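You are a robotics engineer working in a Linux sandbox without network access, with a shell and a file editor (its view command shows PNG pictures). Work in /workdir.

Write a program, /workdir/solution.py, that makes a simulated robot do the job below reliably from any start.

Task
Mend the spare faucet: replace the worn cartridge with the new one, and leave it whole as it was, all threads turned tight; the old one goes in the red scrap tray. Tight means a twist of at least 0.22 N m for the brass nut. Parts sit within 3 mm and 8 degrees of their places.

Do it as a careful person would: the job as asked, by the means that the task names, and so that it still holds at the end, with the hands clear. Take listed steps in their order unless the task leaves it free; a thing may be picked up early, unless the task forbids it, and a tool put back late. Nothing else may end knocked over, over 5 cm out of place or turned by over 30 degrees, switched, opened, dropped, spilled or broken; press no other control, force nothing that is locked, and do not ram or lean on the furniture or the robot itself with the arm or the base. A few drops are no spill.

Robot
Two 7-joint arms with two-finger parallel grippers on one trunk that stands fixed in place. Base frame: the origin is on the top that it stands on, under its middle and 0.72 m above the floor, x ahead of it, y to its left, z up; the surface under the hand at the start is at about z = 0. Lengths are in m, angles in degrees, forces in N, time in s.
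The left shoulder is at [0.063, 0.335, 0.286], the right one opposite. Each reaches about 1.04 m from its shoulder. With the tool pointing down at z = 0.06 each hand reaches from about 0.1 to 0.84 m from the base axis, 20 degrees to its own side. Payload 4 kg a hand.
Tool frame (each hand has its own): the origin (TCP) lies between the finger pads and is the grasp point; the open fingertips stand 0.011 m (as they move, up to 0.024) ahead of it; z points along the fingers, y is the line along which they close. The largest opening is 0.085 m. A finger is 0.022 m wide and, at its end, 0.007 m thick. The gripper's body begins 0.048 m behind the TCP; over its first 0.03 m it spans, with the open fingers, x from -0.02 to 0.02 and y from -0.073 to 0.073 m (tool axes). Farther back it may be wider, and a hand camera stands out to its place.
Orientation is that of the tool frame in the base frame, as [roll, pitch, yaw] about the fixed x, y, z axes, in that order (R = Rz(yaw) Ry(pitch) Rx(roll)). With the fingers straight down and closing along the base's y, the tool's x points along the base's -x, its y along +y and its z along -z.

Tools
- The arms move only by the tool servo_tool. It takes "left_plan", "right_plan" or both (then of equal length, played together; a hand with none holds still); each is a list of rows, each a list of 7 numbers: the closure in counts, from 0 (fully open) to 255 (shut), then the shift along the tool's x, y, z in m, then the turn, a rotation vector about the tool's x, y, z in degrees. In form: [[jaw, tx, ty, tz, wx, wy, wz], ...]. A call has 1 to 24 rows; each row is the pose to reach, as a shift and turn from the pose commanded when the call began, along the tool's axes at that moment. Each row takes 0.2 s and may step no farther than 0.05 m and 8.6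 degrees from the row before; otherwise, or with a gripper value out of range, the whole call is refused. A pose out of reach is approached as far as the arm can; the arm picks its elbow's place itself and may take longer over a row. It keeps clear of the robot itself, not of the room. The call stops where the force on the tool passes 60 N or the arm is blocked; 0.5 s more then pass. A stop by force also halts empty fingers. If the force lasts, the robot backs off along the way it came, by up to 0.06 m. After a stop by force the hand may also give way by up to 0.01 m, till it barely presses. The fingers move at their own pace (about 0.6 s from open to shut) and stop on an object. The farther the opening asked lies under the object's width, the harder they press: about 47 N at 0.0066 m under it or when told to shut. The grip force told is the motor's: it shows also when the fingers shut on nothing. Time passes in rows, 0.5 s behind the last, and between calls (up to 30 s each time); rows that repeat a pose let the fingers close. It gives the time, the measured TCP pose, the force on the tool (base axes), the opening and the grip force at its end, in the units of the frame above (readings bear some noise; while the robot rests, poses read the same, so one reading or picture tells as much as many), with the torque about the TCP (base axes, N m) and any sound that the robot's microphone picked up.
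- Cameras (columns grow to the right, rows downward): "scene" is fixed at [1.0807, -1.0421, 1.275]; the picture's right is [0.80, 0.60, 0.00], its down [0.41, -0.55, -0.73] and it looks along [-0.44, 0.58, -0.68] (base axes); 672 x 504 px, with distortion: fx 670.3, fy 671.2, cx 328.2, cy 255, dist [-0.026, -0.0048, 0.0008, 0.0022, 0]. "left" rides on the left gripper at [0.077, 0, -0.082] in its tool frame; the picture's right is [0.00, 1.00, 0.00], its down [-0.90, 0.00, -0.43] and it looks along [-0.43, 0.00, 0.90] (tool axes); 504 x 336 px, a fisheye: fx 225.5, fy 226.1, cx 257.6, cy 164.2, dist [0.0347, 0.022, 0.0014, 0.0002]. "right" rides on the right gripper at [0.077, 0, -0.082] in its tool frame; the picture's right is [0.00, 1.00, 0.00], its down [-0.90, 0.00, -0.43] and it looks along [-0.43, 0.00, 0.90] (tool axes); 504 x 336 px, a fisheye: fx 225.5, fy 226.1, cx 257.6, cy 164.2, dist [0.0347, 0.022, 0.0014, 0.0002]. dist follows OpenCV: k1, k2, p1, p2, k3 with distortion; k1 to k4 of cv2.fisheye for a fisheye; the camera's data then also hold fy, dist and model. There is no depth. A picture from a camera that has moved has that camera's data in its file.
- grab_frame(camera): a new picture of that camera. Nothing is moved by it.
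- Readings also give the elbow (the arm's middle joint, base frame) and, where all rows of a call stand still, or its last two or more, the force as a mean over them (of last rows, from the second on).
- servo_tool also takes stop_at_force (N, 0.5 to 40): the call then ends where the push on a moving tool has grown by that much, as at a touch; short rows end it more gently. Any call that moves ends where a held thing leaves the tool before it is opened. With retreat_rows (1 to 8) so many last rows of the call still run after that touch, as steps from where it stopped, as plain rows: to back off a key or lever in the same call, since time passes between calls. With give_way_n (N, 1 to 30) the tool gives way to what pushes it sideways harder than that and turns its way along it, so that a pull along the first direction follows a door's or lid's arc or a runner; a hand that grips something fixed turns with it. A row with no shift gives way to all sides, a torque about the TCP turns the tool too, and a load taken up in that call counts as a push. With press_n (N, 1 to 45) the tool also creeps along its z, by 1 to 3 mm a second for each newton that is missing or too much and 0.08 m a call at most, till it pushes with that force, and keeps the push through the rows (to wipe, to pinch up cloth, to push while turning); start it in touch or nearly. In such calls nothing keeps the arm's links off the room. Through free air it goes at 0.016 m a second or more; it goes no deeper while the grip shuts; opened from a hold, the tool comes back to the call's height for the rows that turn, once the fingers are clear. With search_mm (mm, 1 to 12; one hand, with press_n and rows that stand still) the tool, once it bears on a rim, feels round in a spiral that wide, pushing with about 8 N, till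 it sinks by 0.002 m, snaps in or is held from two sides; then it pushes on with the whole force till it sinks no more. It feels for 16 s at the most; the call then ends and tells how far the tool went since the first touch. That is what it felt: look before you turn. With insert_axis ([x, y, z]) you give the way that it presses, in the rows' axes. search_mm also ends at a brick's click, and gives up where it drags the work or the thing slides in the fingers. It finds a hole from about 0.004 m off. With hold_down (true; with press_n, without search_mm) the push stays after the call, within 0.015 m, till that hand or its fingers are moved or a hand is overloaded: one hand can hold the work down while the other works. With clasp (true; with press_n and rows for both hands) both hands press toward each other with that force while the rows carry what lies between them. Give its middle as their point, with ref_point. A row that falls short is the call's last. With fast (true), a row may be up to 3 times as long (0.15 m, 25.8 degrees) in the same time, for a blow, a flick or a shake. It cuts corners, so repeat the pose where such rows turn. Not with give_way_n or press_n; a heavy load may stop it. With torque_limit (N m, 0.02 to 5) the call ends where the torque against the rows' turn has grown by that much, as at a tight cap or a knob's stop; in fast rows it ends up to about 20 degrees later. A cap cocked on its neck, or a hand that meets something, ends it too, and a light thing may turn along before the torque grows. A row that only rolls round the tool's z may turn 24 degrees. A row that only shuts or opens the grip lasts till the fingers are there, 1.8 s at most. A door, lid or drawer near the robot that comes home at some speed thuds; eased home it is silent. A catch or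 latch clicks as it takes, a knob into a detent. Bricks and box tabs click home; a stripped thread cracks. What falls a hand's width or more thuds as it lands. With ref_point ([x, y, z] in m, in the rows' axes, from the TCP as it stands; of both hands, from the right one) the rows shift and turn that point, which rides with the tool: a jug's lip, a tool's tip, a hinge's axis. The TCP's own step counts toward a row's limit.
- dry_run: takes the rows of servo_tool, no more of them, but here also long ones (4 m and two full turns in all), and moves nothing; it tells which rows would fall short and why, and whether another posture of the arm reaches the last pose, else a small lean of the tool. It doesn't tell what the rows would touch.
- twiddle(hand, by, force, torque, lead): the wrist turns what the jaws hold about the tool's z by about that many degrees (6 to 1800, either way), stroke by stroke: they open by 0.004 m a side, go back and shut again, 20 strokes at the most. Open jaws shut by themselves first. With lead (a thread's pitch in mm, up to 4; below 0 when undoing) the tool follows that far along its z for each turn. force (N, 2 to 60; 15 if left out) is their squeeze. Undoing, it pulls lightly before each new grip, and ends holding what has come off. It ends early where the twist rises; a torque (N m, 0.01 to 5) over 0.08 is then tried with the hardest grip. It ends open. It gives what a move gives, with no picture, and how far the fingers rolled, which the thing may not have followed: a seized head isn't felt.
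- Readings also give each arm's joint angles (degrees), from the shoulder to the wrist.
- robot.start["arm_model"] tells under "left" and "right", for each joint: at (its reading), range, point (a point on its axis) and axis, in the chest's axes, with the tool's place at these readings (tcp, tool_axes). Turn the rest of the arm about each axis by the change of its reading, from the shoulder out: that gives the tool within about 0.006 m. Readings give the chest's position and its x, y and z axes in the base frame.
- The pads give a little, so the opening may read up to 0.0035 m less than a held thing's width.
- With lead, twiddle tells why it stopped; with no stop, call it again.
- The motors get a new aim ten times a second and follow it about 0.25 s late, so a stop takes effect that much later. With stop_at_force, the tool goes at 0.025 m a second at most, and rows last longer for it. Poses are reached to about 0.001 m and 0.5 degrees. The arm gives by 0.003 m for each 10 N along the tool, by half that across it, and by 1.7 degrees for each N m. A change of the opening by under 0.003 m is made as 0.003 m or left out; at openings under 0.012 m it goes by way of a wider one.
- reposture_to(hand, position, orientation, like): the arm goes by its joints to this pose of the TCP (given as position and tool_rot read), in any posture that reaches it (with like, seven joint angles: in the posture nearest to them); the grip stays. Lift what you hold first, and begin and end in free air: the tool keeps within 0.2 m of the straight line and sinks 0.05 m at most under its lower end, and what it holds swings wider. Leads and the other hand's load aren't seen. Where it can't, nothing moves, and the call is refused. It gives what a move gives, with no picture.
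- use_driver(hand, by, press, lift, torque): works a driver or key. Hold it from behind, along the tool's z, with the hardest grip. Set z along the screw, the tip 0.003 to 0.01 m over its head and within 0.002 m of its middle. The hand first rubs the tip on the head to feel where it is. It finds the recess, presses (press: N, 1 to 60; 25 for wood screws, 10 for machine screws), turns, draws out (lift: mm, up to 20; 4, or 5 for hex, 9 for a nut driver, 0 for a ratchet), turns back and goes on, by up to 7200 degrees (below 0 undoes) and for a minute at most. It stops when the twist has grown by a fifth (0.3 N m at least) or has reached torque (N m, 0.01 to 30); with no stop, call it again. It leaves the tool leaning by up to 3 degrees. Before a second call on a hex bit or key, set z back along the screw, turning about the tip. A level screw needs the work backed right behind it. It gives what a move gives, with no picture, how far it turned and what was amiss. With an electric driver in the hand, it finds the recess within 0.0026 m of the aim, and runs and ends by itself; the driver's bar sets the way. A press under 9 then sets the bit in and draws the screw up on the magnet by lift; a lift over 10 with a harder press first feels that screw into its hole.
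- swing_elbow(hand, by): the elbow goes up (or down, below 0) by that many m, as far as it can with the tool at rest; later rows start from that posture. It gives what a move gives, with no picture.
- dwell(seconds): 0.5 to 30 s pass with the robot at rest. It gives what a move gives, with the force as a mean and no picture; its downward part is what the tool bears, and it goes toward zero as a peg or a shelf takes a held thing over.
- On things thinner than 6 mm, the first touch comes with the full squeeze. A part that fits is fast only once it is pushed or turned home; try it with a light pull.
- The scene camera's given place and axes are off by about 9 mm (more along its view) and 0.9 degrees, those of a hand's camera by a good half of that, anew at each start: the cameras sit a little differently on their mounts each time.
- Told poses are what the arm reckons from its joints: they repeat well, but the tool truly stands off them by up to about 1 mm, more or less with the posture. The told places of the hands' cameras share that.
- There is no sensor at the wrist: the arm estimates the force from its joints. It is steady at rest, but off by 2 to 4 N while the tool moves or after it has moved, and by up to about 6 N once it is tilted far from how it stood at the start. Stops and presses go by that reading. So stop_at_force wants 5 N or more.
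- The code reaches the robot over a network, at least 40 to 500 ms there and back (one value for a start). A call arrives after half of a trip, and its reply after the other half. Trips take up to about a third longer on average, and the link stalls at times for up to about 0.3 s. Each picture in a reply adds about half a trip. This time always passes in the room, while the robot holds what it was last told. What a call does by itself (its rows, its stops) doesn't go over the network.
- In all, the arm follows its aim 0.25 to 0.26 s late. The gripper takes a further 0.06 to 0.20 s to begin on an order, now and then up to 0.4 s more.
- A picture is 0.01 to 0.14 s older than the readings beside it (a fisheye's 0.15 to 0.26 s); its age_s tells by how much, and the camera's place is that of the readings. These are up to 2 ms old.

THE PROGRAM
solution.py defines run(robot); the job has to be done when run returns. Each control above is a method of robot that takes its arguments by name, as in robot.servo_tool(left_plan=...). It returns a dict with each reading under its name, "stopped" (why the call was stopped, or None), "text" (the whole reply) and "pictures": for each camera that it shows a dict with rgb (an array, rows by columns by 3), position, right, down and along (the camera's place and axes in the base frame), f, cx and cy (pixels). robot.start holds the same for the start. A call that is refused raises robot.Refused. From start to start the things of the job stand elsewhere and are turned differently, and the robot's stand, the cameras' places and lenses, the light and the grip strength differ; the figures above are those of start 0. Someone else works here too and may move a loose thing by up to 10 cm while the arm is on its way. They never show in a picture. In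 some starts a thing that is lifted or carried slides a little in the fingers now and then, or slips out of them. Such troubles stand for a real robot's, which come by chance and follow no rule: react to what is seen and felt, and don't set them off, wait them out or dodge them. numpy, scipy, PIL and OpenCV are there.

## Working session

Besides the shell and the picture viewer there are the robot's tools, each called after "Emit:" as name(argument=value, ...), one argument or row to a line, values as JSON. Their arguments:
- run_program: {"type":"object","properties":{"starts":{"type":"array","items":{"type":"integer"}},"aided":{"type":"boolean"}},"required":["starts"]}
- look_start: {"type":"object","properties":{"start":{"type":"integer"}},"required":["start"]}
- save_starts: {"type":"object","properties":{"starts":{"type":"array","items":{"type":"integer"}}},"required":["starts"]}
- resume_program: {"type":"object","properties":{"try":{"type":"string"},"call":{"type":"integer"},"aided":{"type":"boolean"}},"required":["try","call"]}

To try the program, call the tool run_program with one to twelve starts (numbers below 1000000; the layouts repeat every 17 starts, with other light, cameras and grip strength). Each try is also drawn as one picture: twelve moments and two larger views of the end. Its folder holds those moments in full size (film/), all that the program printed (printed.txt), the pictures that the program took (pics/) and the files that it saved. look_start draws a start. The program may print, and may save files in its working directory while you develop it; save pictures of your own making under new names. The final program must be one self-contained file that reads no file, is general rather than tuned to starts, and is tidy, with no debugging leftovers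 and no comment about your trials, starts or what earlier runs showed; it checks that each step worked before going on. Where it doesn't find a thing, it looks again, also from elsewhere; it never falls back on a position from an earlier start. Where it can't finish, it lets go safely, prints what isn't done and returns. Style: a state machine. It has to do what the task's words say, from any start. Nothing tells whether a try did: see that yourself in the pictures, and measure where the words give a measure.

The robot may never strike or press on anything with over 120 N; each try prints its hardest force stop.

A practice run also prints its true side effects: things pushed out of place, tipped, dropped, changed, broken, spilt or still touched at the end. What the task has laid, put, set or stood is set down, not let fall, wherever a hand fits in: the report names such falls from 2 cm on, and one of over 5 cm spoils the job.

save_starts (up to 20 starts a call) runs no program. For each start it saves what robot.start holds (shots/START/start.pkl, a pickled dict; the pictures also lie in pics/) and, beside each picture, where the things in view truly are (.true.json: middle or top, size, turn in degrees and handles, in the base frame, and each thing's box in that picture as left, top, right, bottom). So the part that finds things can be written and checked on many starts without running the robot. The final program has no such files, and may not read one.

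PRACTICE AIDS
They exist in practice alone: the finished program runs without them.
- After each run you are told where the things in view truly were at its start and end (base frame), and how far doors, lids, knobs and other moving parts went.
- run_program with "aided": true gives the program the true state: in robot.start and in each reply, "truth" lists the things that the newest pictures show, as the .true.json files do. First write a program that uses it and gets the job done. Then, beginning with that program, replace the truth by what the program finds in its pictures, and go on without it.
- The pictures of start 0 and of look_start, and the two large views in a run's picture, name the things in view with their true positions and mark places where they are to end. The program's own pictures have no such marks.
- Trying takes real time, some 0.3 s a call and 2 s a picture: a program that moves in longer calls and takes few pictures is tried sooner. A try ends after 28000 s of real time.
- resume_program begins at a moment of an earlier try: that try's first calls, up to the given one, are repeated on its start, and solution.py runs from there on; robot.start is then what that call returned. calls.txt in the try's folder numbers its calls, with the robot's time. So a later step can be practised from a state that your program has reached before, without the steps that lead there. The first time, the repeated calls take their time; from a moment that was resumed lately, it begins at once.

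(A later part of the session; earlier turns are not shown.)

```bash
cd /workdir; cat dev/src/90_job.py
```

```text
# ---------------------------------------------------------------- the job

MOST_TROUBLES = 20
MOST_REGRIPS = 5
HOLD_FORCE = 31
TIGHT = 0.55        # N m; the reading is rough, so this is well over the 0.22 that counts as tight
THREAD = 0.0045     # the nut is this much higher when it is free
ADVANCE = 0.0015 * STROKE / 360
STROKE_OPENING = 0.052
OVER_FAUCET = 0.225
PUSHES = (15, 22, 28, 35, 35, 35)
PECKS = [(0, 0, 0)] + [(*(0.0012 * direction(a))[:2], turn) for a, turn in
                       ((0, 3), (180, -3), (90, -3), (270, 3), (45, 6), (225, -6), (135, 0), (315, 0))]


class Job:
    """The state machine. Each state is a method that returns the next state; most go back to decide."""

    def __init__(self, robot):
        self.link = Link(robot)
        self.worker, self.holder = arms = [Arm(self.link, side) for side in ("left", "right")]
        self.room = Room(arms)
        self.eyes = Eyes(self.link, self.room)
        self.planner = Planner(self.room)
        self.to_remove = [HANDLE, DOME, NUT, WORN]
        self.to_place = [WORN, NEW, NUT, DOME, HANDLE]
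        self.unsure = set()     # things that have to be looked for
        self.in_the_way = None  # a loose part that keeps the hand from another one
        self.tops = {}          # for each seat, the height at which its part was first felt
        self.hold = None        # while the board is held: the pose that the holder came from
        self.goal = None        # where the part in the hand is going
        self.regrips = 0
        self.troubles = 0

    def run(self):
        state = self.decide
        while state:
            try:
                state = state()
            except Trouble as trouble:
                print(f"{state.__name__}: {trouble}")
                self.troubles += 1
                state = self.recover if self.troubles < MOST_TROUBLES else self.give_up

    def decide(self):
        if not self.eyes.mounts:
            return self.survey
        if self.hold is not None and (self.unsure or self.strays or not self.to_remove):
            return self.release_board
        if self.unsure:
            return self.look_again
        if self.carrier:
            is_due = not self.to_remove and self.carrier.held.part is self.to_place[0]
            return self.deliver if is_due else self.put_by
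        if self.strays:
            return self.fetch
        if self.to_remove:
            return self.take_off if self.hold is not None else self.hold_board
        if self.to_place:
            return self.check_seat if self.to_place[0] in self.room.mounted else self.fetch
        return self.check_result

    @property
    def carrier(self):
        return next((arm for arm in self.room.arms if arm.held), None)

    @property
    def seeing_arms(self):
        """The arms whose cameras are calibrated, the worker first."""
        return [arm for arm in (self.worker, self.holder) if arm.side in self.eyes.mounts]

    @property
    def strays(self):
        """The parts to move first: one that is in the way, and those that do not stand on the bare table."""
        poses = {part: self.room.things.get(part.name, UPRIGHT) for part in (NUT, DOME, HANDLE)}
        return [self.in_the_way] * bool(self.in_the_way) + [
            part for part, pose in poses.items() if part not in self.room.mounted and (tilt_of(pose) > 5 or pose[2, 3] > 0.003)]

    @property
    def due(self):
        """The part to pick up next."""
        return (self.strays or self.to_place)[0]

    # ---- getting ready

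    def survey(self):
        self.eyes.survey()
        faucet = place_of(self.room.things["faucet"])
        far, near = sorted(self.room.arms, key=lambda arm: -flat_distance(arm.shoulder, faucet))
        ready = [arm for arm in (far, near) if self.eyes.calibrate(self.use(arm))]
        if not ready:
            raise Trouble("the faucet cannot be measured")
        self.worker = max(reversed(ready), key=self.planner.fitness)
        self.holder = self.room.other(self.worker)
        if self.worker is far:
            self.unsure.add("faucet")
        return self.decide

    def look_again(self):
        name = min(self.unsure)
        last, middle = self.room.things[name], self.room.middle(name)
        places = [place for place in middle + SEARCH_ROUND
                  if np.linalg.norm(self.room.bare_spots - place, axis=1).min() < 0.15]
        if not (self.eyes.study(self.use(self.looker(name, middle)), name)
                or any(self.eyes.seek(self.use(self.looker(name, place)), name, place) for place in places)):
            self.room.put(name, last)
            raise Trouble(f"the {name} is not found")
        self.unsure.remove(name)
        return self.decide

    def hold_board(self):
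        holder = self.holder
        self.use(self.worker)
        self.hover_over_faucet(self.upright_pose())
        chosen = self.planner.first_with_route(holder, self.planner.holds(holder), lambda poses: poses[1])
        if chosen is None:
            raise Trouble("the board cannot be held")
        pose, entry = chosen
        holder.open_wide()
        self.room.travel(holder, entry)
        self.hold = entry
        self.expect(self.worker, "faucet", 0.004)
        holder.glide(raised(pose, 0.03))
        holder.glide(raised(pose, 0.008))
        if not holder.touch(pose[2, 3] - 0.012, 8) or abs(holder.height - pose[2, 3]) > 0.006:
            raise Trouble("the fingers did not land on the board")
        holder.hold_down(HOLD_FORCE)
        return self.decide

    def release_board(self):
        if self.holder.height < self.hold[2, 3] - 0.06:
            self.holder.lift(0.035, 0.005)
        self.holder.glide(self.hold)
        self.hold = None
        self.use(self.worker)
        return self.decide

    # ---- taking apart

    def take_off(self):
        part = self.to_remove[0]
        if self.holder.push < HOLD_FORCE / 3:
            raise Trouble("the board is no longer held down")
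        top = self.feel_top(part)
        self.worker.rise(OVER_FAUCET)
        if top is None:
            self.room.mounted.remove(self.to_remove.pop(0))
            self.note_fall(part, self.worker.place)
            raise Trouble(f"the {part.name} is not on the faucet")
        proud = top - self.tops.setdefault(part.seat, top)
        self.room.things[part.name][2, 3] = part.seat + proud
        return self.unscrew if part is NUT else self.pull_off

    def unscrew(self):
        worker, nut = self.worker, self.room.things["nut"]
        azimuth = self.planner.stroke_azimuth(worker, yaw_of(nut), 60)
        self.reach_round_nut(azimuth)
        free = 0
        for _ in range(16):
            self.grip_flats(azimuth)
            worker.unhindered(worker.roll(-STROKE, advance=-ADVANCE, torque_limit=1.2))
            self.note_nut(ADVANCE)
            height = worker.height
            worker.lift(0.004, 0.002)
            free = free + 1 if worker.height - height > 0.002 else 0
            worker.lift(-0.004, 0.002)
            worker.set_jaws(STROKE_OPENING)
            if free == 2:
                worker.rise(OVER_FAUCET)
                return self.pull_off
            worker.unhindered(worker.roll(STROKE))
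        raise Trouble("the nut does not come free")

    def pull_off(self):
        worker, part = self.worker, self.to_remove[0]
        pose = self.room.things[part.name]
        grasp = self.planner.grasp_to_pull(worker, part)
        self.hover_over_faucet(hover(part, pose, grasp))
        self.grip(worker, pose, grasp)
        height = worker.height
        for force in range(6, 14 if part is NUT else 46, 2):
            if worker.press(-force, rows=5)["stopped"] or worker.height > height + 0.012:
                break
        self.check_grip(worker, grasp)
        if worker.height < height + 0.012 and part is not NUT:
            worker.lift(0.03, 0.03)
        if worker.height < height + 0.012:
            raise Trouble(f"the {part.name} does not come off")
        self.room.mounted.remove(self.to_remove.pop(0))
        self.lift_clear(worker, Held(part, grasp, True))
        return self.decide

    # ---- moving parts

    def fetch(self):
        part = self.due
        arm = self.use(self.picker(part))
        if not self.eyes.study(arm, part.name):
            self.unsure.add(part.name)
            raise Trouble(f"the {part.name} is not where it was")
        pose = self.room.things[part.name]
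        is_true = part is WORN or (tilt_of(pose) < 3 and (part is not NEW or self.eyes.saw_key))
        grasp = self.planner.grasp_to_fetch(arm, part, is_true)
        if grasp is None:
            return self.nudge
        self.room.travel(arm, hover(part, pose, grasp))
        self.expect(arm, part.name, 0.004)
        self.planner.misses[grasp] += 1
        self.grip(arm, pose, grasp)
        self.planner.misses[grasp] -= 1
        self.in_the_way = None
        self.lift_clear(arm, Held(part, grasp, is_true))
        return self.decide

    def nudge(self):
        """Drag a part that lies too close to something into the open."""
        part = self.due
        for arm in self.seeing_arms:
            chosen = self.planner.drag_for(self.use(arm), part)
            if chosen:
                break
        else:
            return self.make_room
        start, shift = chosen
        self.room.travel(arm, raised(start, 0.06))
        self.expect(arm, part.name, 0.004)
        arm.set_jaws(0)
        arm.settle(raised(start, 0.015))
        if arm.touch(start[2, 3] - 0.022, 6):
            arm.drag(shift, 8)
            self.room.things[part.name][:3, 3] += shift
        arm.rise(start[2, 3] + 0.06)
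        self.unsure.add(part.name)
        self.count_regrip(part)
        return self.decide

    def make_room(self):
        """Have the part taken away that lies next to one that cannot be reached."""
        part = self.due
        neighbour = self.planner.neighbour(part)
        if neighbour is None or self.in_the_way:
            self.in_the_way = None
            raise Trouble(f"the {part.name} cannot be reached")
        self.in_the_way = neighbour
        if neighbour is WORN and WORN not in self.to_place:
            self.to_place.append(WORN)
        self.count_regrip(part)
        return self.decide

    def put_by(self):
        held = self.carrier.held
        return self.park if held.grasp.is_from_top or held.was_offered else self.hand_over

    def park(self):
        arm = self.use(self.carrier)
        pose = self.planner.parking_pose(arm, self.finisher(arm.held.part))
        if pose is None and self.hold is not None:
            return self.release_board
        if pose is None:
            raise Trouble(f"there is no place to set the {arm.held.part.name} down")
        self.set_down(arm, pose)
        return self.decide

    def hand_over(self):
        """Pass a part that was picked up lying to the other hand, which takes it from the top."""
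        giver = self.use(self.carrier)
        taker, part, given = self.room.other(giver), giver.held.part, giver.held.grasp
        giver.held.was_offered = True
        pose, taken = self.planner.meeting(giver)
        self.room.travel(giver, pose @ given.pose)
        entry = backed_off(giver.pose @ inverse(given.pose) @ taken.pose)
        taker.set_jaws(taken.opening)
        self.room.travel(taker, entry)
        taker.settle(entry)
        self.check_grip(giver, given)
        try:
            taker.unhindered(taker.reach_out(BACK_OFF, stop_at_force=12))
            taker.set_jaws(0)
            self.check_grip(taker, taken)
            giver.held, taker.held = None, Held(part, taken, False)
        finally:
            leaver, grasp = (taker, taken) if giver.held else (giver, given)
            leaver.set_jaws(grasp.opening)
            leaver.reach_out(-BACK_OFF)
        self.check_grip(taker, taken)
        return self.decide

    def deliver(self):
        arm = self.use(self.carrier)
        part, grasp = arm.held.part, arm.held.grasp
        self.goal = self.planner.goal_for(arm) if arm is self.finisher(part) else None
        if self.goal is not None and part is WORN:
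            return self.scrap
        if self.goal is not None:
            self.hover_over_faucet(hover(part, self.goal, grasp))
            self.check_grip(arm, grasp)
            if self.regrips > 2 or self.eyes.sits_well(arm):
                return self.screw_on if part is NUT else self.push_in
        arm.held.is_true = False
        self.count_regrip(part)
        return self.put_by

    def scrap(self):
        arm = self.carrier
        self.room.travel(arm, raised(hover(WORN, self.goal, arm.held.grasp), 0.03))
        self.expect(arm, "red tray", 0.015)
        self.set_down(arm, self.goal)
        self.to_place.remove(WORN)
        self.regrips = 0
        self.unsure.add("faucet")
        return self.decide

    # ---- putting together

    def push_in(self):
        worker = self.worker
        part, grasp = worker.held.part, worker.held.grasp
        for x, y, turn in PECKS:
            pose = self.goal @ standing(x, y, 0, turn)
            home = (pose @ grasp.pose)[2, 3]
            worker.settle(raised(pose @ grasp.pose, part.lift - 0.008))
            self.link.sounds = ""
            worker.touch(home - 0.004, 8)
            is_in = False
            for force in PUSHES:
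                height = worker.height
                worker.press(force)
                self.check_grip(worker, grasp)
                is_in = worker.height < home + part.mouth - 0.006
                if "snap" in self.link.sounds or (is_in and force > 30 and worker.height > height - 0.001):
                    break
            worker.ease_off()
            if is_in or "snap" in self.link.sounds or worker.lift(0.02, stop_at_force=10)["stopped"]:
                self.leave_on_faucet()
                return self.decide
            worker.rise(home + part.lift)
            if not self.eyes.sits_well(worker):
                break
        worker.held.is_true = False
        self.unsure.add("faucet")
        raise Trouble(f"the {part.name} does not go in")

    def screw_on(self):
        worker, grasp = self.worker, self.worker.held.grasp
        start = self.goal @ grasp.pose
        for x, y, _ in PECKS:
            worker.settle(raised(nudged(start, (x, y, 0, 0, 0, 0)), NUT.lift - 0.008))
            worker.touch(start[2, 3], 7)
            self.check_grip(worker, grasp)
            if worker.height < start[2, 3] + NUT.mouth - 0.006:
                break
            worker.rise(start[2, 3] + NUT.lift)
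        else:
            worker.held.is_true = False
            self.unsure.add("faucet")
            raise Trouble("the nut does not go on")
        worker.roll(STROKE, advance=ADVANCE, torque_limit=TIGHT, press_n=6)
        self.goal = standing(*self.goal[:2, 3], NUT.seat + THREAD, yaw_of(worker.pose @ inverse(grasp.pose)))
        worker.ease_off()
        self.leave_on_faucet()
        return self.tighten

    def tighten(self):
        worker = self.worker
        azimuth = self.planner.stroke_azimuth(worker, yaw_of(self.room.things["nut"]), 60) + STROKE
        self.reach_round_nut(azimuth)
        for _ in range(15):
            self.grip_flats(azimuth)
            is_tight = (worker.roll(STROKE, advance=ADVANCE, torque_limit=TIGHT)["stopped"]
                        and worker.roll(20, 2, torque_limit=TIGHT)["stopped"])
            self.check_grip(worker, NUT_FLATS)
            self.note_nut(-ADVANCE)
            worker.set_jaws(STROKE_OPENING)
            if is_tight:
                worker.rise(OVER_FAUCET)
                self.room.things["nut"][2, 3] = NUT.seat
                return self.check_seat
            worker.unhindered(worker.roll(wrap(yaw_of(worker.pose) - azimuth)))
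        self.to_remove.append(NUT)
        raise Trouble("the nut does not take the thread")

    def check_seat(self):
        """Feel whether the part just fitted is as low as it was, and press it home where it is not."""
        worker, part = self.worker, self.to_place[0]
        if part is NUT and self.room.things["nut"][2, 3] > NUT.seat:
            return self.tighten
        top = self.feel_top(part)
        for force in () if part is NUT or top is None else (30, 38, 45):
            if top > self.tops[part.seat] + 0.0006 or not (part is NEW or "snap" in self.link.sounds):
                worker.press(force)
                worker.lift(0.004 + force * GIVE)
                worker.touch(worker.height - 0.01)
                top = worker.height
        worker.rise(OVER_FAUCET)
        if top is None or abs(top - self.tops[part.seat]) > 0.0012:
            self.to_remove.append(part)
            raise Trouble(f"the {part.name} is not on its seat")
        self.to_place.pop(0)
        self.regrips = 0
        return self.decide

    # ---- ending

    def check_result(self):
        for name in ("red tray", WORN.name):
            if not self.eyes.study(self.use(self.looker(name, self.room.middle(name))), name):
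                self.unsure.add(name)
                raise Trouble(f"the {name} is not where it was")
        if not lies_within(self.room.things["red tray"], SHELVES["red tray"], self.room.middle(WORN.name)):
            self.to_place.append(WORN)
            raise Trouble("the worn cartridge is not in the red tray")
        return self.finish

    def finish(self):
        for arm in self.room.arms:
            self.withdraw(arm)
        print("The faucet is mended.")

    def recover(self):
        """Get the hands out of touch, and find out whether a part has left them."""
        self.link.call("dwell", seconds=1.0)
        if self.carrier:
            self.check_load(self.carrier)
        for arm in self.room.arms:
            if arm.height < OVER_FAUCET - 0.005 and not (arm is self.holder and self.hold is not None):
                arm.ease_off()
                if not arm.held:
                    arm.set_jaws(min(max(arm.width + SPARE_OPENING, arm.opening), WIDEST))
                arm.rise(min(arm.height + 0.07, OVER_FAUCET))
        return self.decide if self.hold is None else self.release_board

    def give_up(self):
        """Put down what is held, take the hands away, and tell what is left to do."""
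        steps = [self.recover, lambda: self.hold is None or self.release_board(),
                 lambda: self.carrier and self.park()]
        for step in steps + [lambda arm=arm: self.withdraw(arm) for arm in self.room.arms]:
            try:
                step()
            except Trouble as trouble:
                print(trouble)
        undone = [f"take off the {part.name}" for part in self.to_remove]
        undone += ["scrap the worn cartridge" if part is WORN else f"fit the {part.name}" for part in self.to_place]
        print("Not done:", ", ".join(undone) or "the last check")

    # ---- which arm does what

    def withdraw(self, arm):
        if not arm.held:
            arm.open_wide()
        if np.linalg.norm(arm.place - place_of(rest_pose(arm))) > 0.01:
            self.room.travel(arm, rest_pose(arm))

    def use(self, arm):
        """Get the other arm out of this one's way, unless it holds the board."""
        if self.hold is None:
            self.withdraw(self.room.other(arm))
        if not arm.held:
            arm.open_wide()
        return arm

    def first_able(self, is_able):
        """The worker, unless only the other arm can do something."""
        return next(filter(is_able, self.seeing_arms), self.worker)

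    def looker(self, name, place):
        return self.first_able(lambda arm: name == "faucet" or flat_distance(arm.shoulder, place) < 0.72)

    def finisher(self, part):
        """The arm that brings a part to its goal."""
        return self.first_able(lambda arm: part is not WORN or any(
            self.planner.can_take(arm, part, pose) for pose in self.planner.goals(part)))

    def picker(self, part):
        pose, finisher = self.room.things[part.name], self.finisher(part)
        if self.planner.can_take(finisher, part, pose):
            return finisher
        return self.first_able(lambda arm: self.planner.can_take(arm, part, pose))

    # ---- steps that several states share

    def expect(self, arm, name, tolerance):
        if arm.side in self.eyes.mounts and not self.eyes.confirm(arm, name, tolerance):
            self.unsure.add(name)
            raise Trouble(f"the {name} is not in its place")

    def count_regrip(self, part):
        self.regrips += 1
        if self.regrips % MOST_REGRIPS == 0:
            raise Trouble(f"no grasp brings the {part.name} to its place")

    def upright_pose(self):
        """The worker's pose straight over the faucet."""
        azimuth = self.planner.stroke_azimuth(self.worker, 0, 30) + STROKE / 2
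        return pointing_down(place_of(self.room.things["faucet"]) + OVER_FAUCET * UP, azimuth)

    def hover_over_faucet(self, pose):
        self.room.travel(self.use(self.worker), pose)
        self.expect(self.worker, "faucet", 0.003)

    def feel_top(self, part):
        """The tool's height with the fingertips on top of a part on the faucet; None if it is not felt."""
        worker, (top, opening) = self.worker, part.top
        self.hover_over_faucet(self.upright_pose())
        worker.set_jaws(opening)
        worker.settle(self.upright_pose())
        return worker.height if worker.touch(part.seat + top + fingertip_reach(opening) - 0.005) else None

    def reach_round_nut(self, azimuth):
        pose = pointing_down(place_of(self.room.things["nut"] @ NUT_FLATS.pose), azimuth)
        self.hover_over_faucet(raised(pose, OVER_FAUCET - pose[2, 3]))
        self.worker.set_jaws(STROKE_OPENING)
        self.descend(self.worker, pose)

    def grip_flats(self, azimuth):
        """Grip the nut across the two flats nearest to an azimuth."""
        worker, nut = self.worker, self.room.things["nut"]
        for turn in (0, 30, 15, -15):
            worker.settle(pointing_down(place_of(nut @ NUT_FLATS.pose), azimuth + wrap(yaw_of(nut) + turn - azimuth, 60)))
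            worker.set_jaws(0)
            if worker.width < NUT_FLATS.width + 0.0025:
                break
            worker.set_jaws(STROKE_OPENING)
        self.check_grip(worker, NUT_FLATS)

    def note_nut(self, rise):
        """After a stroke: the nut has turned with the hand and followed its thread."""
        x, y, z = place_of(self.room.things["nut"])
        height = np.clip(z + rise, NUT.seat + ADVANCE, NUT.seat + THREAD)
        self.room.things["nut"] = standing(x, y, height, yaw_of(self.worker.pose))

    @staticmethod
    def descend(arm, pose):
        """Bring the open jaws down round a part."""
        arm.settle(raised(pose, min(arm.height - pose[2, 3], 0.04)))
        if not arm.touch(pose[2, 3], 10):
            arm.settle(pose)
        elif arm.height > pose[2, 3] + 0.004:
            raise Trouble("the fingers met something on their way down")
        else:
            arm.lift(0.002)

    def grip(self, arm, pose, grasp):
        arm.set_jaws(grasp.opening)
        self.descend(arm, pose @ grasp.pose)
        arm.set_jaws(0)
        self.check_grip(arm, grasp)

    @staticmethod
    def check_grip(arm, grasp):
        if abs(arm.width - grasp.width) > 0.003:
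            raise Trouble(f"the jaws are {arm.width * 1000:.1f} mm apart, not {grasp.width * 1000:.1f} mm")

    def check_load(self, arm):
        """Note a part that has shifted in the jaws or left them; it may have fallen back onto the faucet."""
        part, grasp = arm.held.part, arm.held.grasp
        arm.set_jaws(0)
        if abs(arm.width - grasp.width) <= 0.003:
            return
        is_over_faucet = flat_distance(arm.place, self.room.middle("faucet")) < 0.04
        if arm.width > 0.004 and not (is_over_faucet and arm.height < 0.2):
            arm.held = Held(part, replace(grasp, width=arm.width), False)
            return
        arm.held, arm.opening = None, min(grasp.opening, WIDEST)
        if is_over_faucet:
            self.room.things[part.name] = standing(*self.room.seat(part)[:3, 3], yaw_of(arm.pose @ inverse(grasp.pose)))
            self.room.mounted.append(part)
            self.to_remove.insert(0, part)
        else:
            self.note_fall(part, arm.place)

    def note_fall(self, part, place):
        self.room.things[part.name] = standing(*place[:2])
        self.unsure.add(part.name)
        if flat_distance(place, self.room.middle("red tray")) < 0.15:
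            self.unsure.add("red tray")

    def lift_clear(self, arm, held):
        arm.held = held
        arm.rise(hover(held.part, self.room.things.pop(held.part.name), held.grasp)[2, 3])
        self.check_grip(arm, held.grasp)

    def let_go(self, arm, pose):
        """Open the jaws, leaving the part at a pose, and rise."""
        part, grasp = arm.held.part, arm.held.grasp
        arm.set_jaws(grasp.opening)
        arm.held = None
        self.room.put(part.name, pose)
        arm.rise(hover(part, pose, grasp)[2, 3])

    def leave_on_faucet(self):
        self.room.mounted.append(self.worker.held.part)
        self.let_go(self.worker, self.goal)

    def set_down(self, arm, pose):
        part, grasp = arm.held.part, arm.held.grasp
        tool = pose @ grasp.pose
        self.room.travel(arm, hover(part, pose, grasp))
        arm.glide(raised(tool, 0.025 if arm.held.is_true else 0.045))
        if not arm.touch(tool[2, 3] - 0.012, 6):
            raise Trouble(f"nothing is felt under the {part.name}")
        self.check_grip(arm, grasp)
        self.let_go(arm, pose)
        arm.open_wide()
        self.expect(arm, part.name, 0.008)


def run(robot):
    Job(robot).run()
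```

```bash
cd /workdir; cat dev/src/60_room.py dev/src/70_eyes.py
```

```text
# ---------------------------------------------------------------- routes

CLEARANCE = 0.02
TIGHT_CLEARANCE = 0.011
LEAST_CLEARANCE = 0.004
TRAVEL_HEIGHTS = (0.12, 0.17, 0.22, 0.27, 0.32, 0.38, 0.45)


class Room:
    """What stands in the way of the arms, and routes around it."""

    def __init__(self, arms):
        self.arms = arms
        self.things = {}
        self.mounted = [WORN, NUT, DOME, HANDLE]
        self.bare_spots, self.edge_distances = np.empty((0, 3)), np.empty(0)
        self.fixed = [block((0, 0, -0.5), (4, 4, 1)),
                      rod((0, 0, 0), (0, 0, 0.05), 0.05), block((-0.01, 0, 0.1), (0.15, 0.08, 0.04)),
                      rod((0, 0, 0.1), (-0.13, 0, 0.7), 0.025), rod((-0.13, 0, 0.7), (-0.11, 0, 0.88), 0.05)]
        self.fixed += [rod((*arm.shoulder[:2], 0), arm.shoulder, 0.058) for arm in arms]

    def put(self, name, pose):
        """Note where a thing stands; the parts on the faucet go with it."""
        if name == "faucet":
            shift = pose @ inverse(self.things.get(name, pose))
            for part in self.mounted:
                self.things[part.name] = shift @ self.things.get(part.name, raised(pose, part.seat))
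        self.things[name] = pose

    def floor(self, places):
        """The height of what a part would lie on at these places."""
        heights = np.zeros(len(places))
        for name, shelf in SHELVES.items():
            heights[lies_within(self.things[name], shelf, places)] = shelf[2]
        return heights

    def middle(self, name):
        """The point on the table under the middle of a part, or under the origin of another thing."""
        pose = self.things[name]
        corners = apply(pose, corners_of(shape_of(name, pose)) if name in PARTS else np.zeros((1, 3)))
        return (corners.min(axis=0) + corners.max(axis=0)) * (0.5, 0.5, 0)

    def seat(self, part):
        return raised(self.things["faucet"], part.seat)

    @property
    def stack(self):
        return ("faucet", *(part.name for part in self.mounted))

    def blocks(self, ignore=(), floor=-1.0):
        """The obstacles that stand higher than a floor."""
        placed = [(pose @ T, half, radius) for name, pose in self.things.items() if name not in ignore
                  for T, half, radius in BULK[name]]
        return [(T, half, radius) for T, half, radius in self.fixed + placed
                if T[2, 3] + np.abs(T[2, :3]) @ half + radius > floor + 0.003]

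    def other(self, arm):
        return self.arms[1 - self.arms.index(arm)]

    def other_spheres(self, arm):
        return self.other(arm).spheres(self.other(arm).joints)

    def gaps(self, spheres, others, ignore=(), floor=-1.0):
        """For sets of spheres (sets, spheres, 4), the gap of each set to each obstacle."""
        centres, radii = spheres[..., :3], spheres[..., 3]
        columns = []
        for T, half, radius in self.blocks(ignore, floor):
            beyond = np.abs((centres - T[:3, 3]) @ T[:3, :3]) - half
            distance = np.linalg.norm(np.maximum(beyond, 0), axis=-1) + np.minimum(beyond.max(axis=-1), 0)
            columns.append((distance - radius - radii).min(axis=1))
        return np.c_[np.transpose(columns), sphere_gap(spheres, others)]

    def gap_at(self, arm, pose, ignore=(), floor=0.0, opening=None, load=None, others=None):
        """The smallest gap that the arm would have at a pose; -1 where it is out of reach."""
        joints = arm.posture(pose)
        if joints is None:
            return -1.0
        others = self.other_spheres(arm) if others is None else others
        return self.gaps(arm.spheres(joints, opening, load)[None], others, ignore, floor).min()

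    def is_free(self, arm, postures, clearance):
        """Whether the arm keeps its distance from posture to posture, or at least that of the two ends."""
        path = np.concatenate([np.linspace(a, b, 2 + int(np.abs((b - a) * JOINT_SWEEP).max()))
                               for a, b in zip(postures, postures[1:])])
        gaps = self.gaps(np.array([arm.spheres(joints) for joints in path]), self.other_spheres(arm))
        needed = np.minimum(clearance, np.minimum(gaps[0], np.maximum(gaps[-1], LEAST_CLEARANCE))) - 0.003
        return bool(np.all(gaps >= needed))

    def route(self, arm, goal, clearance=CLEARANCE):
        """The most direct free way to a goal, as the poses to stop at; None if there is none."""
        if arm.posture(goal) is None:
            return None
        for vias in self.detours(arm, arm.pose, goal):
            stops = vias + [goal]
            if (all(T is not None for T in vias)
                    and self.is_free(arm, [arm.joints] + [arm.posture(T) for T in stops], clearance)):
                return stops
        return None

    @staticmethod
    def detours(arm, start, goal):
        span = flat_distance(start[:3, 3], goal[:3, 3])
        if span < 0.06 or min(start[2, 3], goal[2, 3]) > 0.085:
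            yield []
        ways = product(TRAVEL_HEIGHTS, (None, 0.0, 0.1, -0.1, 0.2, -0.2) if span > 0.1 else (None,))
        for z, bow in sorted(ways, key=lambda way: way[0] + (0 if way[1] is None else 0.02 + abs(way[1]))):
            ends = [arm.within_reach(raised(T, z - T[2, 3])) if z > T[2, 3] + 0.01 else T for T in (start, goal)]
            if any(T is None for T in ends):
                continue
            rise, descent = [[] if end is T else [end] for end, T in zip(ends, (start, goal))]
            if bow is None:
                yield rise + descent
                continue
            middle = (place_of(ends[0]) + place_of(ends[1])) / 2
            middle += bow * direction(heading(goal[:3, 3] - start[:3, 3]) + 90)
            for like in ends:
                yield rise + [arm.within_reach(frame(middle - place_of(like)) @ like)] + descent

    def travel(self, arm, goal):
        stops = self.route(arm, goal) or self.route(arm, goal, TIGHT_CLEARANCE)
        if stops is None:
            raise Trouble(f"the {arm.side} arm has no free way")
        for pose in stops:
            arm.reposture(pose)


# ---------------------------------------------------------------- looking

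TABLE_AREA = (-0.25, -0.9), (1.1, 0.9)
SURVEY_HEIGHT = 0.43
ROUND_TRIP = (-135, -45, 45, 135)
OVERVIEW = 0.25, 0.0
SEARCH_REACH = 0.2
SEARCH_ROUND = [np.zeros(3)] + [0.25 * direction(azimuth) for azimuth in range(0, 360, 60)]
TUMBLE = (0.004, 0.004, 0.003, 6, 6, 6)

# For the things that have a pattern: the yaws to try, the height of the foot, and the least score.
SOUGHT = {"faucet": (range(0, 180, 5), 0.0, 0.55), "red tray": (range(0, 180, 6), 0.0, 0.55),
          "new cartridge": ((0,), TRAY_FLOOR, 0.3), "leaflet": (range(0, 360, 6), 0.0, 0.6)}

# For each thing that is measured: the tool's height and its distance to the side while it looks,
# how far a first guess may be off (m and degrees), and the least share of its edges that have to show.
MEASURED = {
    "faucet": (OVERVIEW, (0.01, 0.01, 0, 0, 0, 5), 0.42),
    "red tray": (OVERVIEW, (0.01, 0.01, 0, 0, 0, 5), 0.42),
    "handle": ((0.1, 0.0), (0.004, 0.004, 0, 0, 0, 5), 0.45),
    "dome": ((0.1, 0.0), (0.004, 0.004, 0, 0, 0, 5), 0.45),
    "nut": ((0.1, 0.0), (0.004, 0.004, 0, 0, 0, 5), 0.42),
    "worn cartridge": ((0.13, 0.0), (0.004, 0.004, 0, 0, 0, 5), 0.36),
    "new cartridge": ((0.12, 0.07), (0.004, 0.004, 0.003, 0, 0, 4), 0.28),
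}

WHOLE_FAUCET = SHAPES["faucet"] + [Solid(solid.corners + part.seat * UP, shows=solid.shows * (part is HANDLE))
                                   for part in (DOME, HANDLE) for solid in SHAPES[part.name]]
ABOUT_FACE = standing(0, -0.08, 0, 180)
COVERS = {name: [solid.corners for solid in SHAPES[name]] for name in PARTS}
COVERS["faucet"] = [solid.corners for solid in SHAPES["faucet"][1:]]
COVERS["leaflet"] = [apply(LEAFLET_SHEET, cuboid((x, x + 0.08), (y, y + 0.07), (0,)))
                     for x, y in product(np.arange(5) * 0.08 - 0.2, np.arange(4) * 0.07 + 0.015)]


def key_yaw(views, pose):
    """The direction in which the white key interrupts the blue of the new cartridge's barrel, and whether it shows."""
    yaws = np.arange(0, 360, 3)
    points = pose[:3, 3] + np.array([circle(0.0185, z, len(yaws)) for z in (0.018, 0.023, 0.028)])
    total, weights = np.zeros((2, len(yaws)))
    for view in views:
        facing = circle(1, 0, len(yaws)) @ direction(heading(view.camera[:3, 3] - pose[:3, 3]))
        pixels = view.project(points)
        weight = view.sees(pixels, view.distance(points)) * np.maximum(facing - 0.5, 0) ** 2
        total += np.sum(weight * sample(view.maps["blue"], pixels), axis=0)
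        weights += weight.sum(axis=0)
    blue = np.mean([np.roll((total + 0.003) / (weights + 0.005), k) for k in range(-2, 3)], axis=0)
    return float(yaws[blue.argmin()]), blue.min() < 0.4


def right_way_round(views, pose):
    """The new cartridge lying at a pose, or turned end for end: its neck is white, its foot is not."""
    def white_at_neck(T):
        points = apply(T, np.outer((0.043, 0.048, 0.053), UP))
        return np.mean([sample(view.rgb, view.project(points)).min(axis=1) for view in views])

    return max(pose, pose @ frame((0, 0, 0.0408), (180, 0, 0)), key=white_at_neck)


class Eyes:
    """Takes pictures and keeps the room's things up to date."""

    def __init__(self, link, room):
        self.link, self.room = link, room
        self.casts, self.mounts = {}, {}
        self.saw_key = False    # whether the new cartridge's key showed when it was last measured

    def grab(self, camera, subjects=()):
        """A picture, with what is known to hide parts of it."""
        picture = self.link.call("grab_frame", camera=camera)["pictures"][camera]
        covers = [apply(pose, corners) for name, pose in self.room.things.items() if name not in subjects
                  for corners in COVERS.get(name, ())]
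        for arm in self.room.arms:
            if arm.side != camera:
                covers += sphere_corners(arm.spheres(arm.joints))
                continue
            covers += [apply(arm.pose, corners) for corners in finger_corners(min(arm.width, WIDEST))]
            if arm.held and arm.held.part.name not in subjects:
                covers += [apply(arm.pose @ inverse(arm.held.grasp.pose), corners)
                           for corners in COVERS[arm.held.part.name]]
        return camera, picture, covers

    def develop(self, camera, picture, covers):
        view = View(picture, self.casts[camera])
        view.camera = view.told @ self.mounts.get(camera, np.eye(4))
        view.hide(covers)
        return view

    def shoot(self, arm, *subjects):
        return self.develop(*self.grab(arm.side, subjects))

    def survey(self):
        """Find the things of the job from high above; what does not show is sought from other places."""
        shots = [self.grab("scene")]
        for ahead in (0.47, 0.32, 0.57):
            for arm, turn in product(self.room.arms, (90, 0, -90)):
                pose = arm.within_reach(pointing_down((ahead, arm.shoulder[1], SURVEY_HEIGHT), turn * arm.outward))
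                if pose is not None:
                    arm.reposture(pose)
                    shots.append(self.grab(arm.side))
            for camera in {shot[0] for shot in shots}:
                tints_seen = [commonest_tint(picture["rgb"]) for side, picture, _ in shots if side == camera]
                self.casts[camera] = np.median(tints_seen, axis=0)
            views = [self.develop(*shot) for shot in shots]
            table = Mosaic(views, *TABLE_AREA, 0.01)
            found = {name: self.match(name, views, *TABLE_AREA, 0.01, table.table() > 0.02) for name in SOUGHT}
            missing = [name for name, pose in found.items() if pose is None]
            if not missing:
                break
        if set(missing) - {"leaflet"}:
            raise Trouble("not found: " + ", ".join(missing))
        for name in set(found) - set(missing):
            self.room.put(name, found[name])
        self.room.put("white tray", raised(found["new cartridge"], -TRAY_FLOOR))
        self.room.bare_spots, self.room.edge_distances = table.free_spots(0.05)

    @staticmethod
    def match(name, views, low, high, cell, allowed=True):
        """Where in an area the colours of a thing show, or None."""
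        yaws, foot, least = SOUGHT[name]
        groups = [[view] for view in views] if name == "leaflet" else [views]
        mosaics = [Mosaic(group, low, high, cell) for group in groups]
        score, pose = best_match(mosaics, PATTERNS[name], yaws, foot, allowed)
        return pose if score > least else None

    def walk_round(self, arm, centre, viewpoint, subjects):
        """Views of a place from those sides that the arm can get to."""
        height, aside = viewpoint
        views = []
        for azimuth in heading(centre - arm.shoulder) + np.array(ROUND_TRIP):
            for share, extra in ((1, 0), (0.5, 0), (0, 0), (0, 0.04), (0, 0.09), (0, 0.15)):
                place = centre + share * aside * direction(azimuth) + (height + extra) * UP
                pose = arm.within_reach(pointing_down(place, azimuth))
                if pose is not None and self.room.gap_at(arm, pose) > 0.012 and self.room.route(arm, pose):
                    self.room.travel(arm, pose)
                    views.append(self.shoot(arm, *subjects))
                    break
        return views

    def calibrate(self, arm):
        """Measure the whole faucet, and with it how the arm's camera sits on its mount; False if that fails."""
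        viewpoint, spread, least = MEASURED["faucet"]
        for _ in range(3):
            aim = place_of(self.room.things["faucet"])
            views = self.walk_round(arm, aim, viewpoint, self.room.stack)
            board = self.match("faucet", views, aim[:2] - 0.3, aim[:2] + 0.3, 0.005)
            if len(views) < 3 or board is None:
                return False
            board = fit(WHOLE_FAUCET[:1], views, board, spread, FROM_AFAR, calibrate=True)
            pose = max(board, board @ ABOUT_FACE, key=lambda T: sum(
                agreement(WHOLE_FAUCET[1:], view, fit(WHOLE_FAUCET, [view], T, spread)) for view in views))
            pose = fit(WHOLE_FAUCET, views, pose, spread, FROM_NEAR * 2, calibrate=True)
            self.room.put("faucet", pose)
            if sum(agreement(WHOLE_FAUCET, view, pose) > least for view in views) > 2:
                self.mounts[arm.side] = inverse(views[0].told) @ views[0].camera
                return True
        return False

    def guesses(self, name, views, middle, reach):
        """Poses to start a fit from: the one last known, then what a search of the views turns up."""
        known = self.room.things[name]
        if name in PARTS:
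            return [known] + hunt(ATTITUDES[name], views, middle, reach, self.room.floor)[:6]
        pose = self.match(name, views, middle[:2] - 0.3, middle[:2] + 0.3, 0.005)
        if pose is None:
            return [known]
        is_flipped = name == "faucet" and abs(wrap(yaw_of(pose) - yaw_of(known))) > 90
        return [known, pose @ ABOUT_FACE if is_flipped else pose]

    def refined(self, name, views, guess):
        """A guess fitted to the views, with the share of the edges that show; a part may lean on something."""
        shape, spread = shape_of(name, guess), MEASURED[name][1]
        if name == NEW.name:
            guess = fit(shape[:1], views, guess, spread, FROM_AFAR)
            is_lying = tilt_of(guess) > 45
            guess = right_way_round(views, guess) if is_lying else standing(*guess[:3, 3], key_yaw(views, guess)[0])
        pose = fit(shape, views, guess, spread, FROM_NEAR if name in PARTS else FROM_AFAR)
        choices = [(0.0, pose)] + [(-0.08, fit(shape, views, pose, TUMBLE, FROM_AFAR[2:]))] * (name in PARTS)
        return max(((bias + np.median([agreement(shape, view, T) for view in views]), T) for bias, T in choices),
                   key=lambda pair: pair[0])

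    def locate(self, name, views, middle, reach):
        """Note the pose in which the views show a thing best; False if they do not show it."""
        if not views:
            return False
        scores, poses = zip(*(self.refined(name, views, guess) for guess in self.guesses(name, views, middle, reach)))
        best = 0 if scores[0] > max(scores) - 0.02 else np.argmax(scores)
        if scores[best] < MEASURED[name][2]:
            return False
        self.room.put(name, poses[best])
        if name == NEW.name:
            self.saw_key = key_yaw(views, poses[best])[1]
        return True

    def study(self, arm, name):
        """Measure a thing from all round; False if it is not at or near its place."""
        for _ in range(3):
            aim = self.room.middle(name)
            if not self.locate(name, self.walk_round(arm, aim, MEASURED[name][0], (name,)), aim, 0.0):
                return False
            if flat_distance(aim, self.room.middle(name)) < 0.03:
                return True
        return False

    def seek(self, arm, name, place):
        """Look for a thing round a place from higher up, and study what shows there."""
        views = self.walk_round(arm, place, OVERVIEW, (name,))
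        return self.locate(name, views, place, SEARCH_REACH) and self.study(arm, name)

    def confirm(self, arm, name, tolerance):
        """Whether one look from where the hand is shows a thing in its place."""
        known, (_, spread, least) = self.room.things[name], MEASURED[name]
        shape, view = shape_of(name, known), self.shoot(arm, name)
        pose = fit(shape, [view], known, spread, FROM_NEAR if name in PARTS else FROM_AFAR)
        return agreement(shape, view, pose) > 0.8 * least and flat_distance(pose[:3, 3], known[:3, 3]) < tolerance

    def sits_well(self, arm):
        """Whether the part in a hand still sits where it was gripped."""
        part, grasp = arm.held.part, arm.held.grasp
        shape, view = SHAPES[part.name], self.shoot(arm, part.name)
        gripped = arm.pose @ inverse(grasp.pose)
        pose = max((fit(shape, [view], raised(gripped, -slide), (0.0007, 0.0007, 0.0007, 0, 0, 1))
                    for slide in (0, 0.006, 0.009, 0.012)), key=lambda T: agreement(shape, view, T))
        sight = (gripped - view.camera)[:3, 3] + 0.015 * UP
        return np.linalg.norm(np.cross((pose - gripped)[:3, 3], sight)) < 0.0025 * np.linalg.norm(sight)
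```

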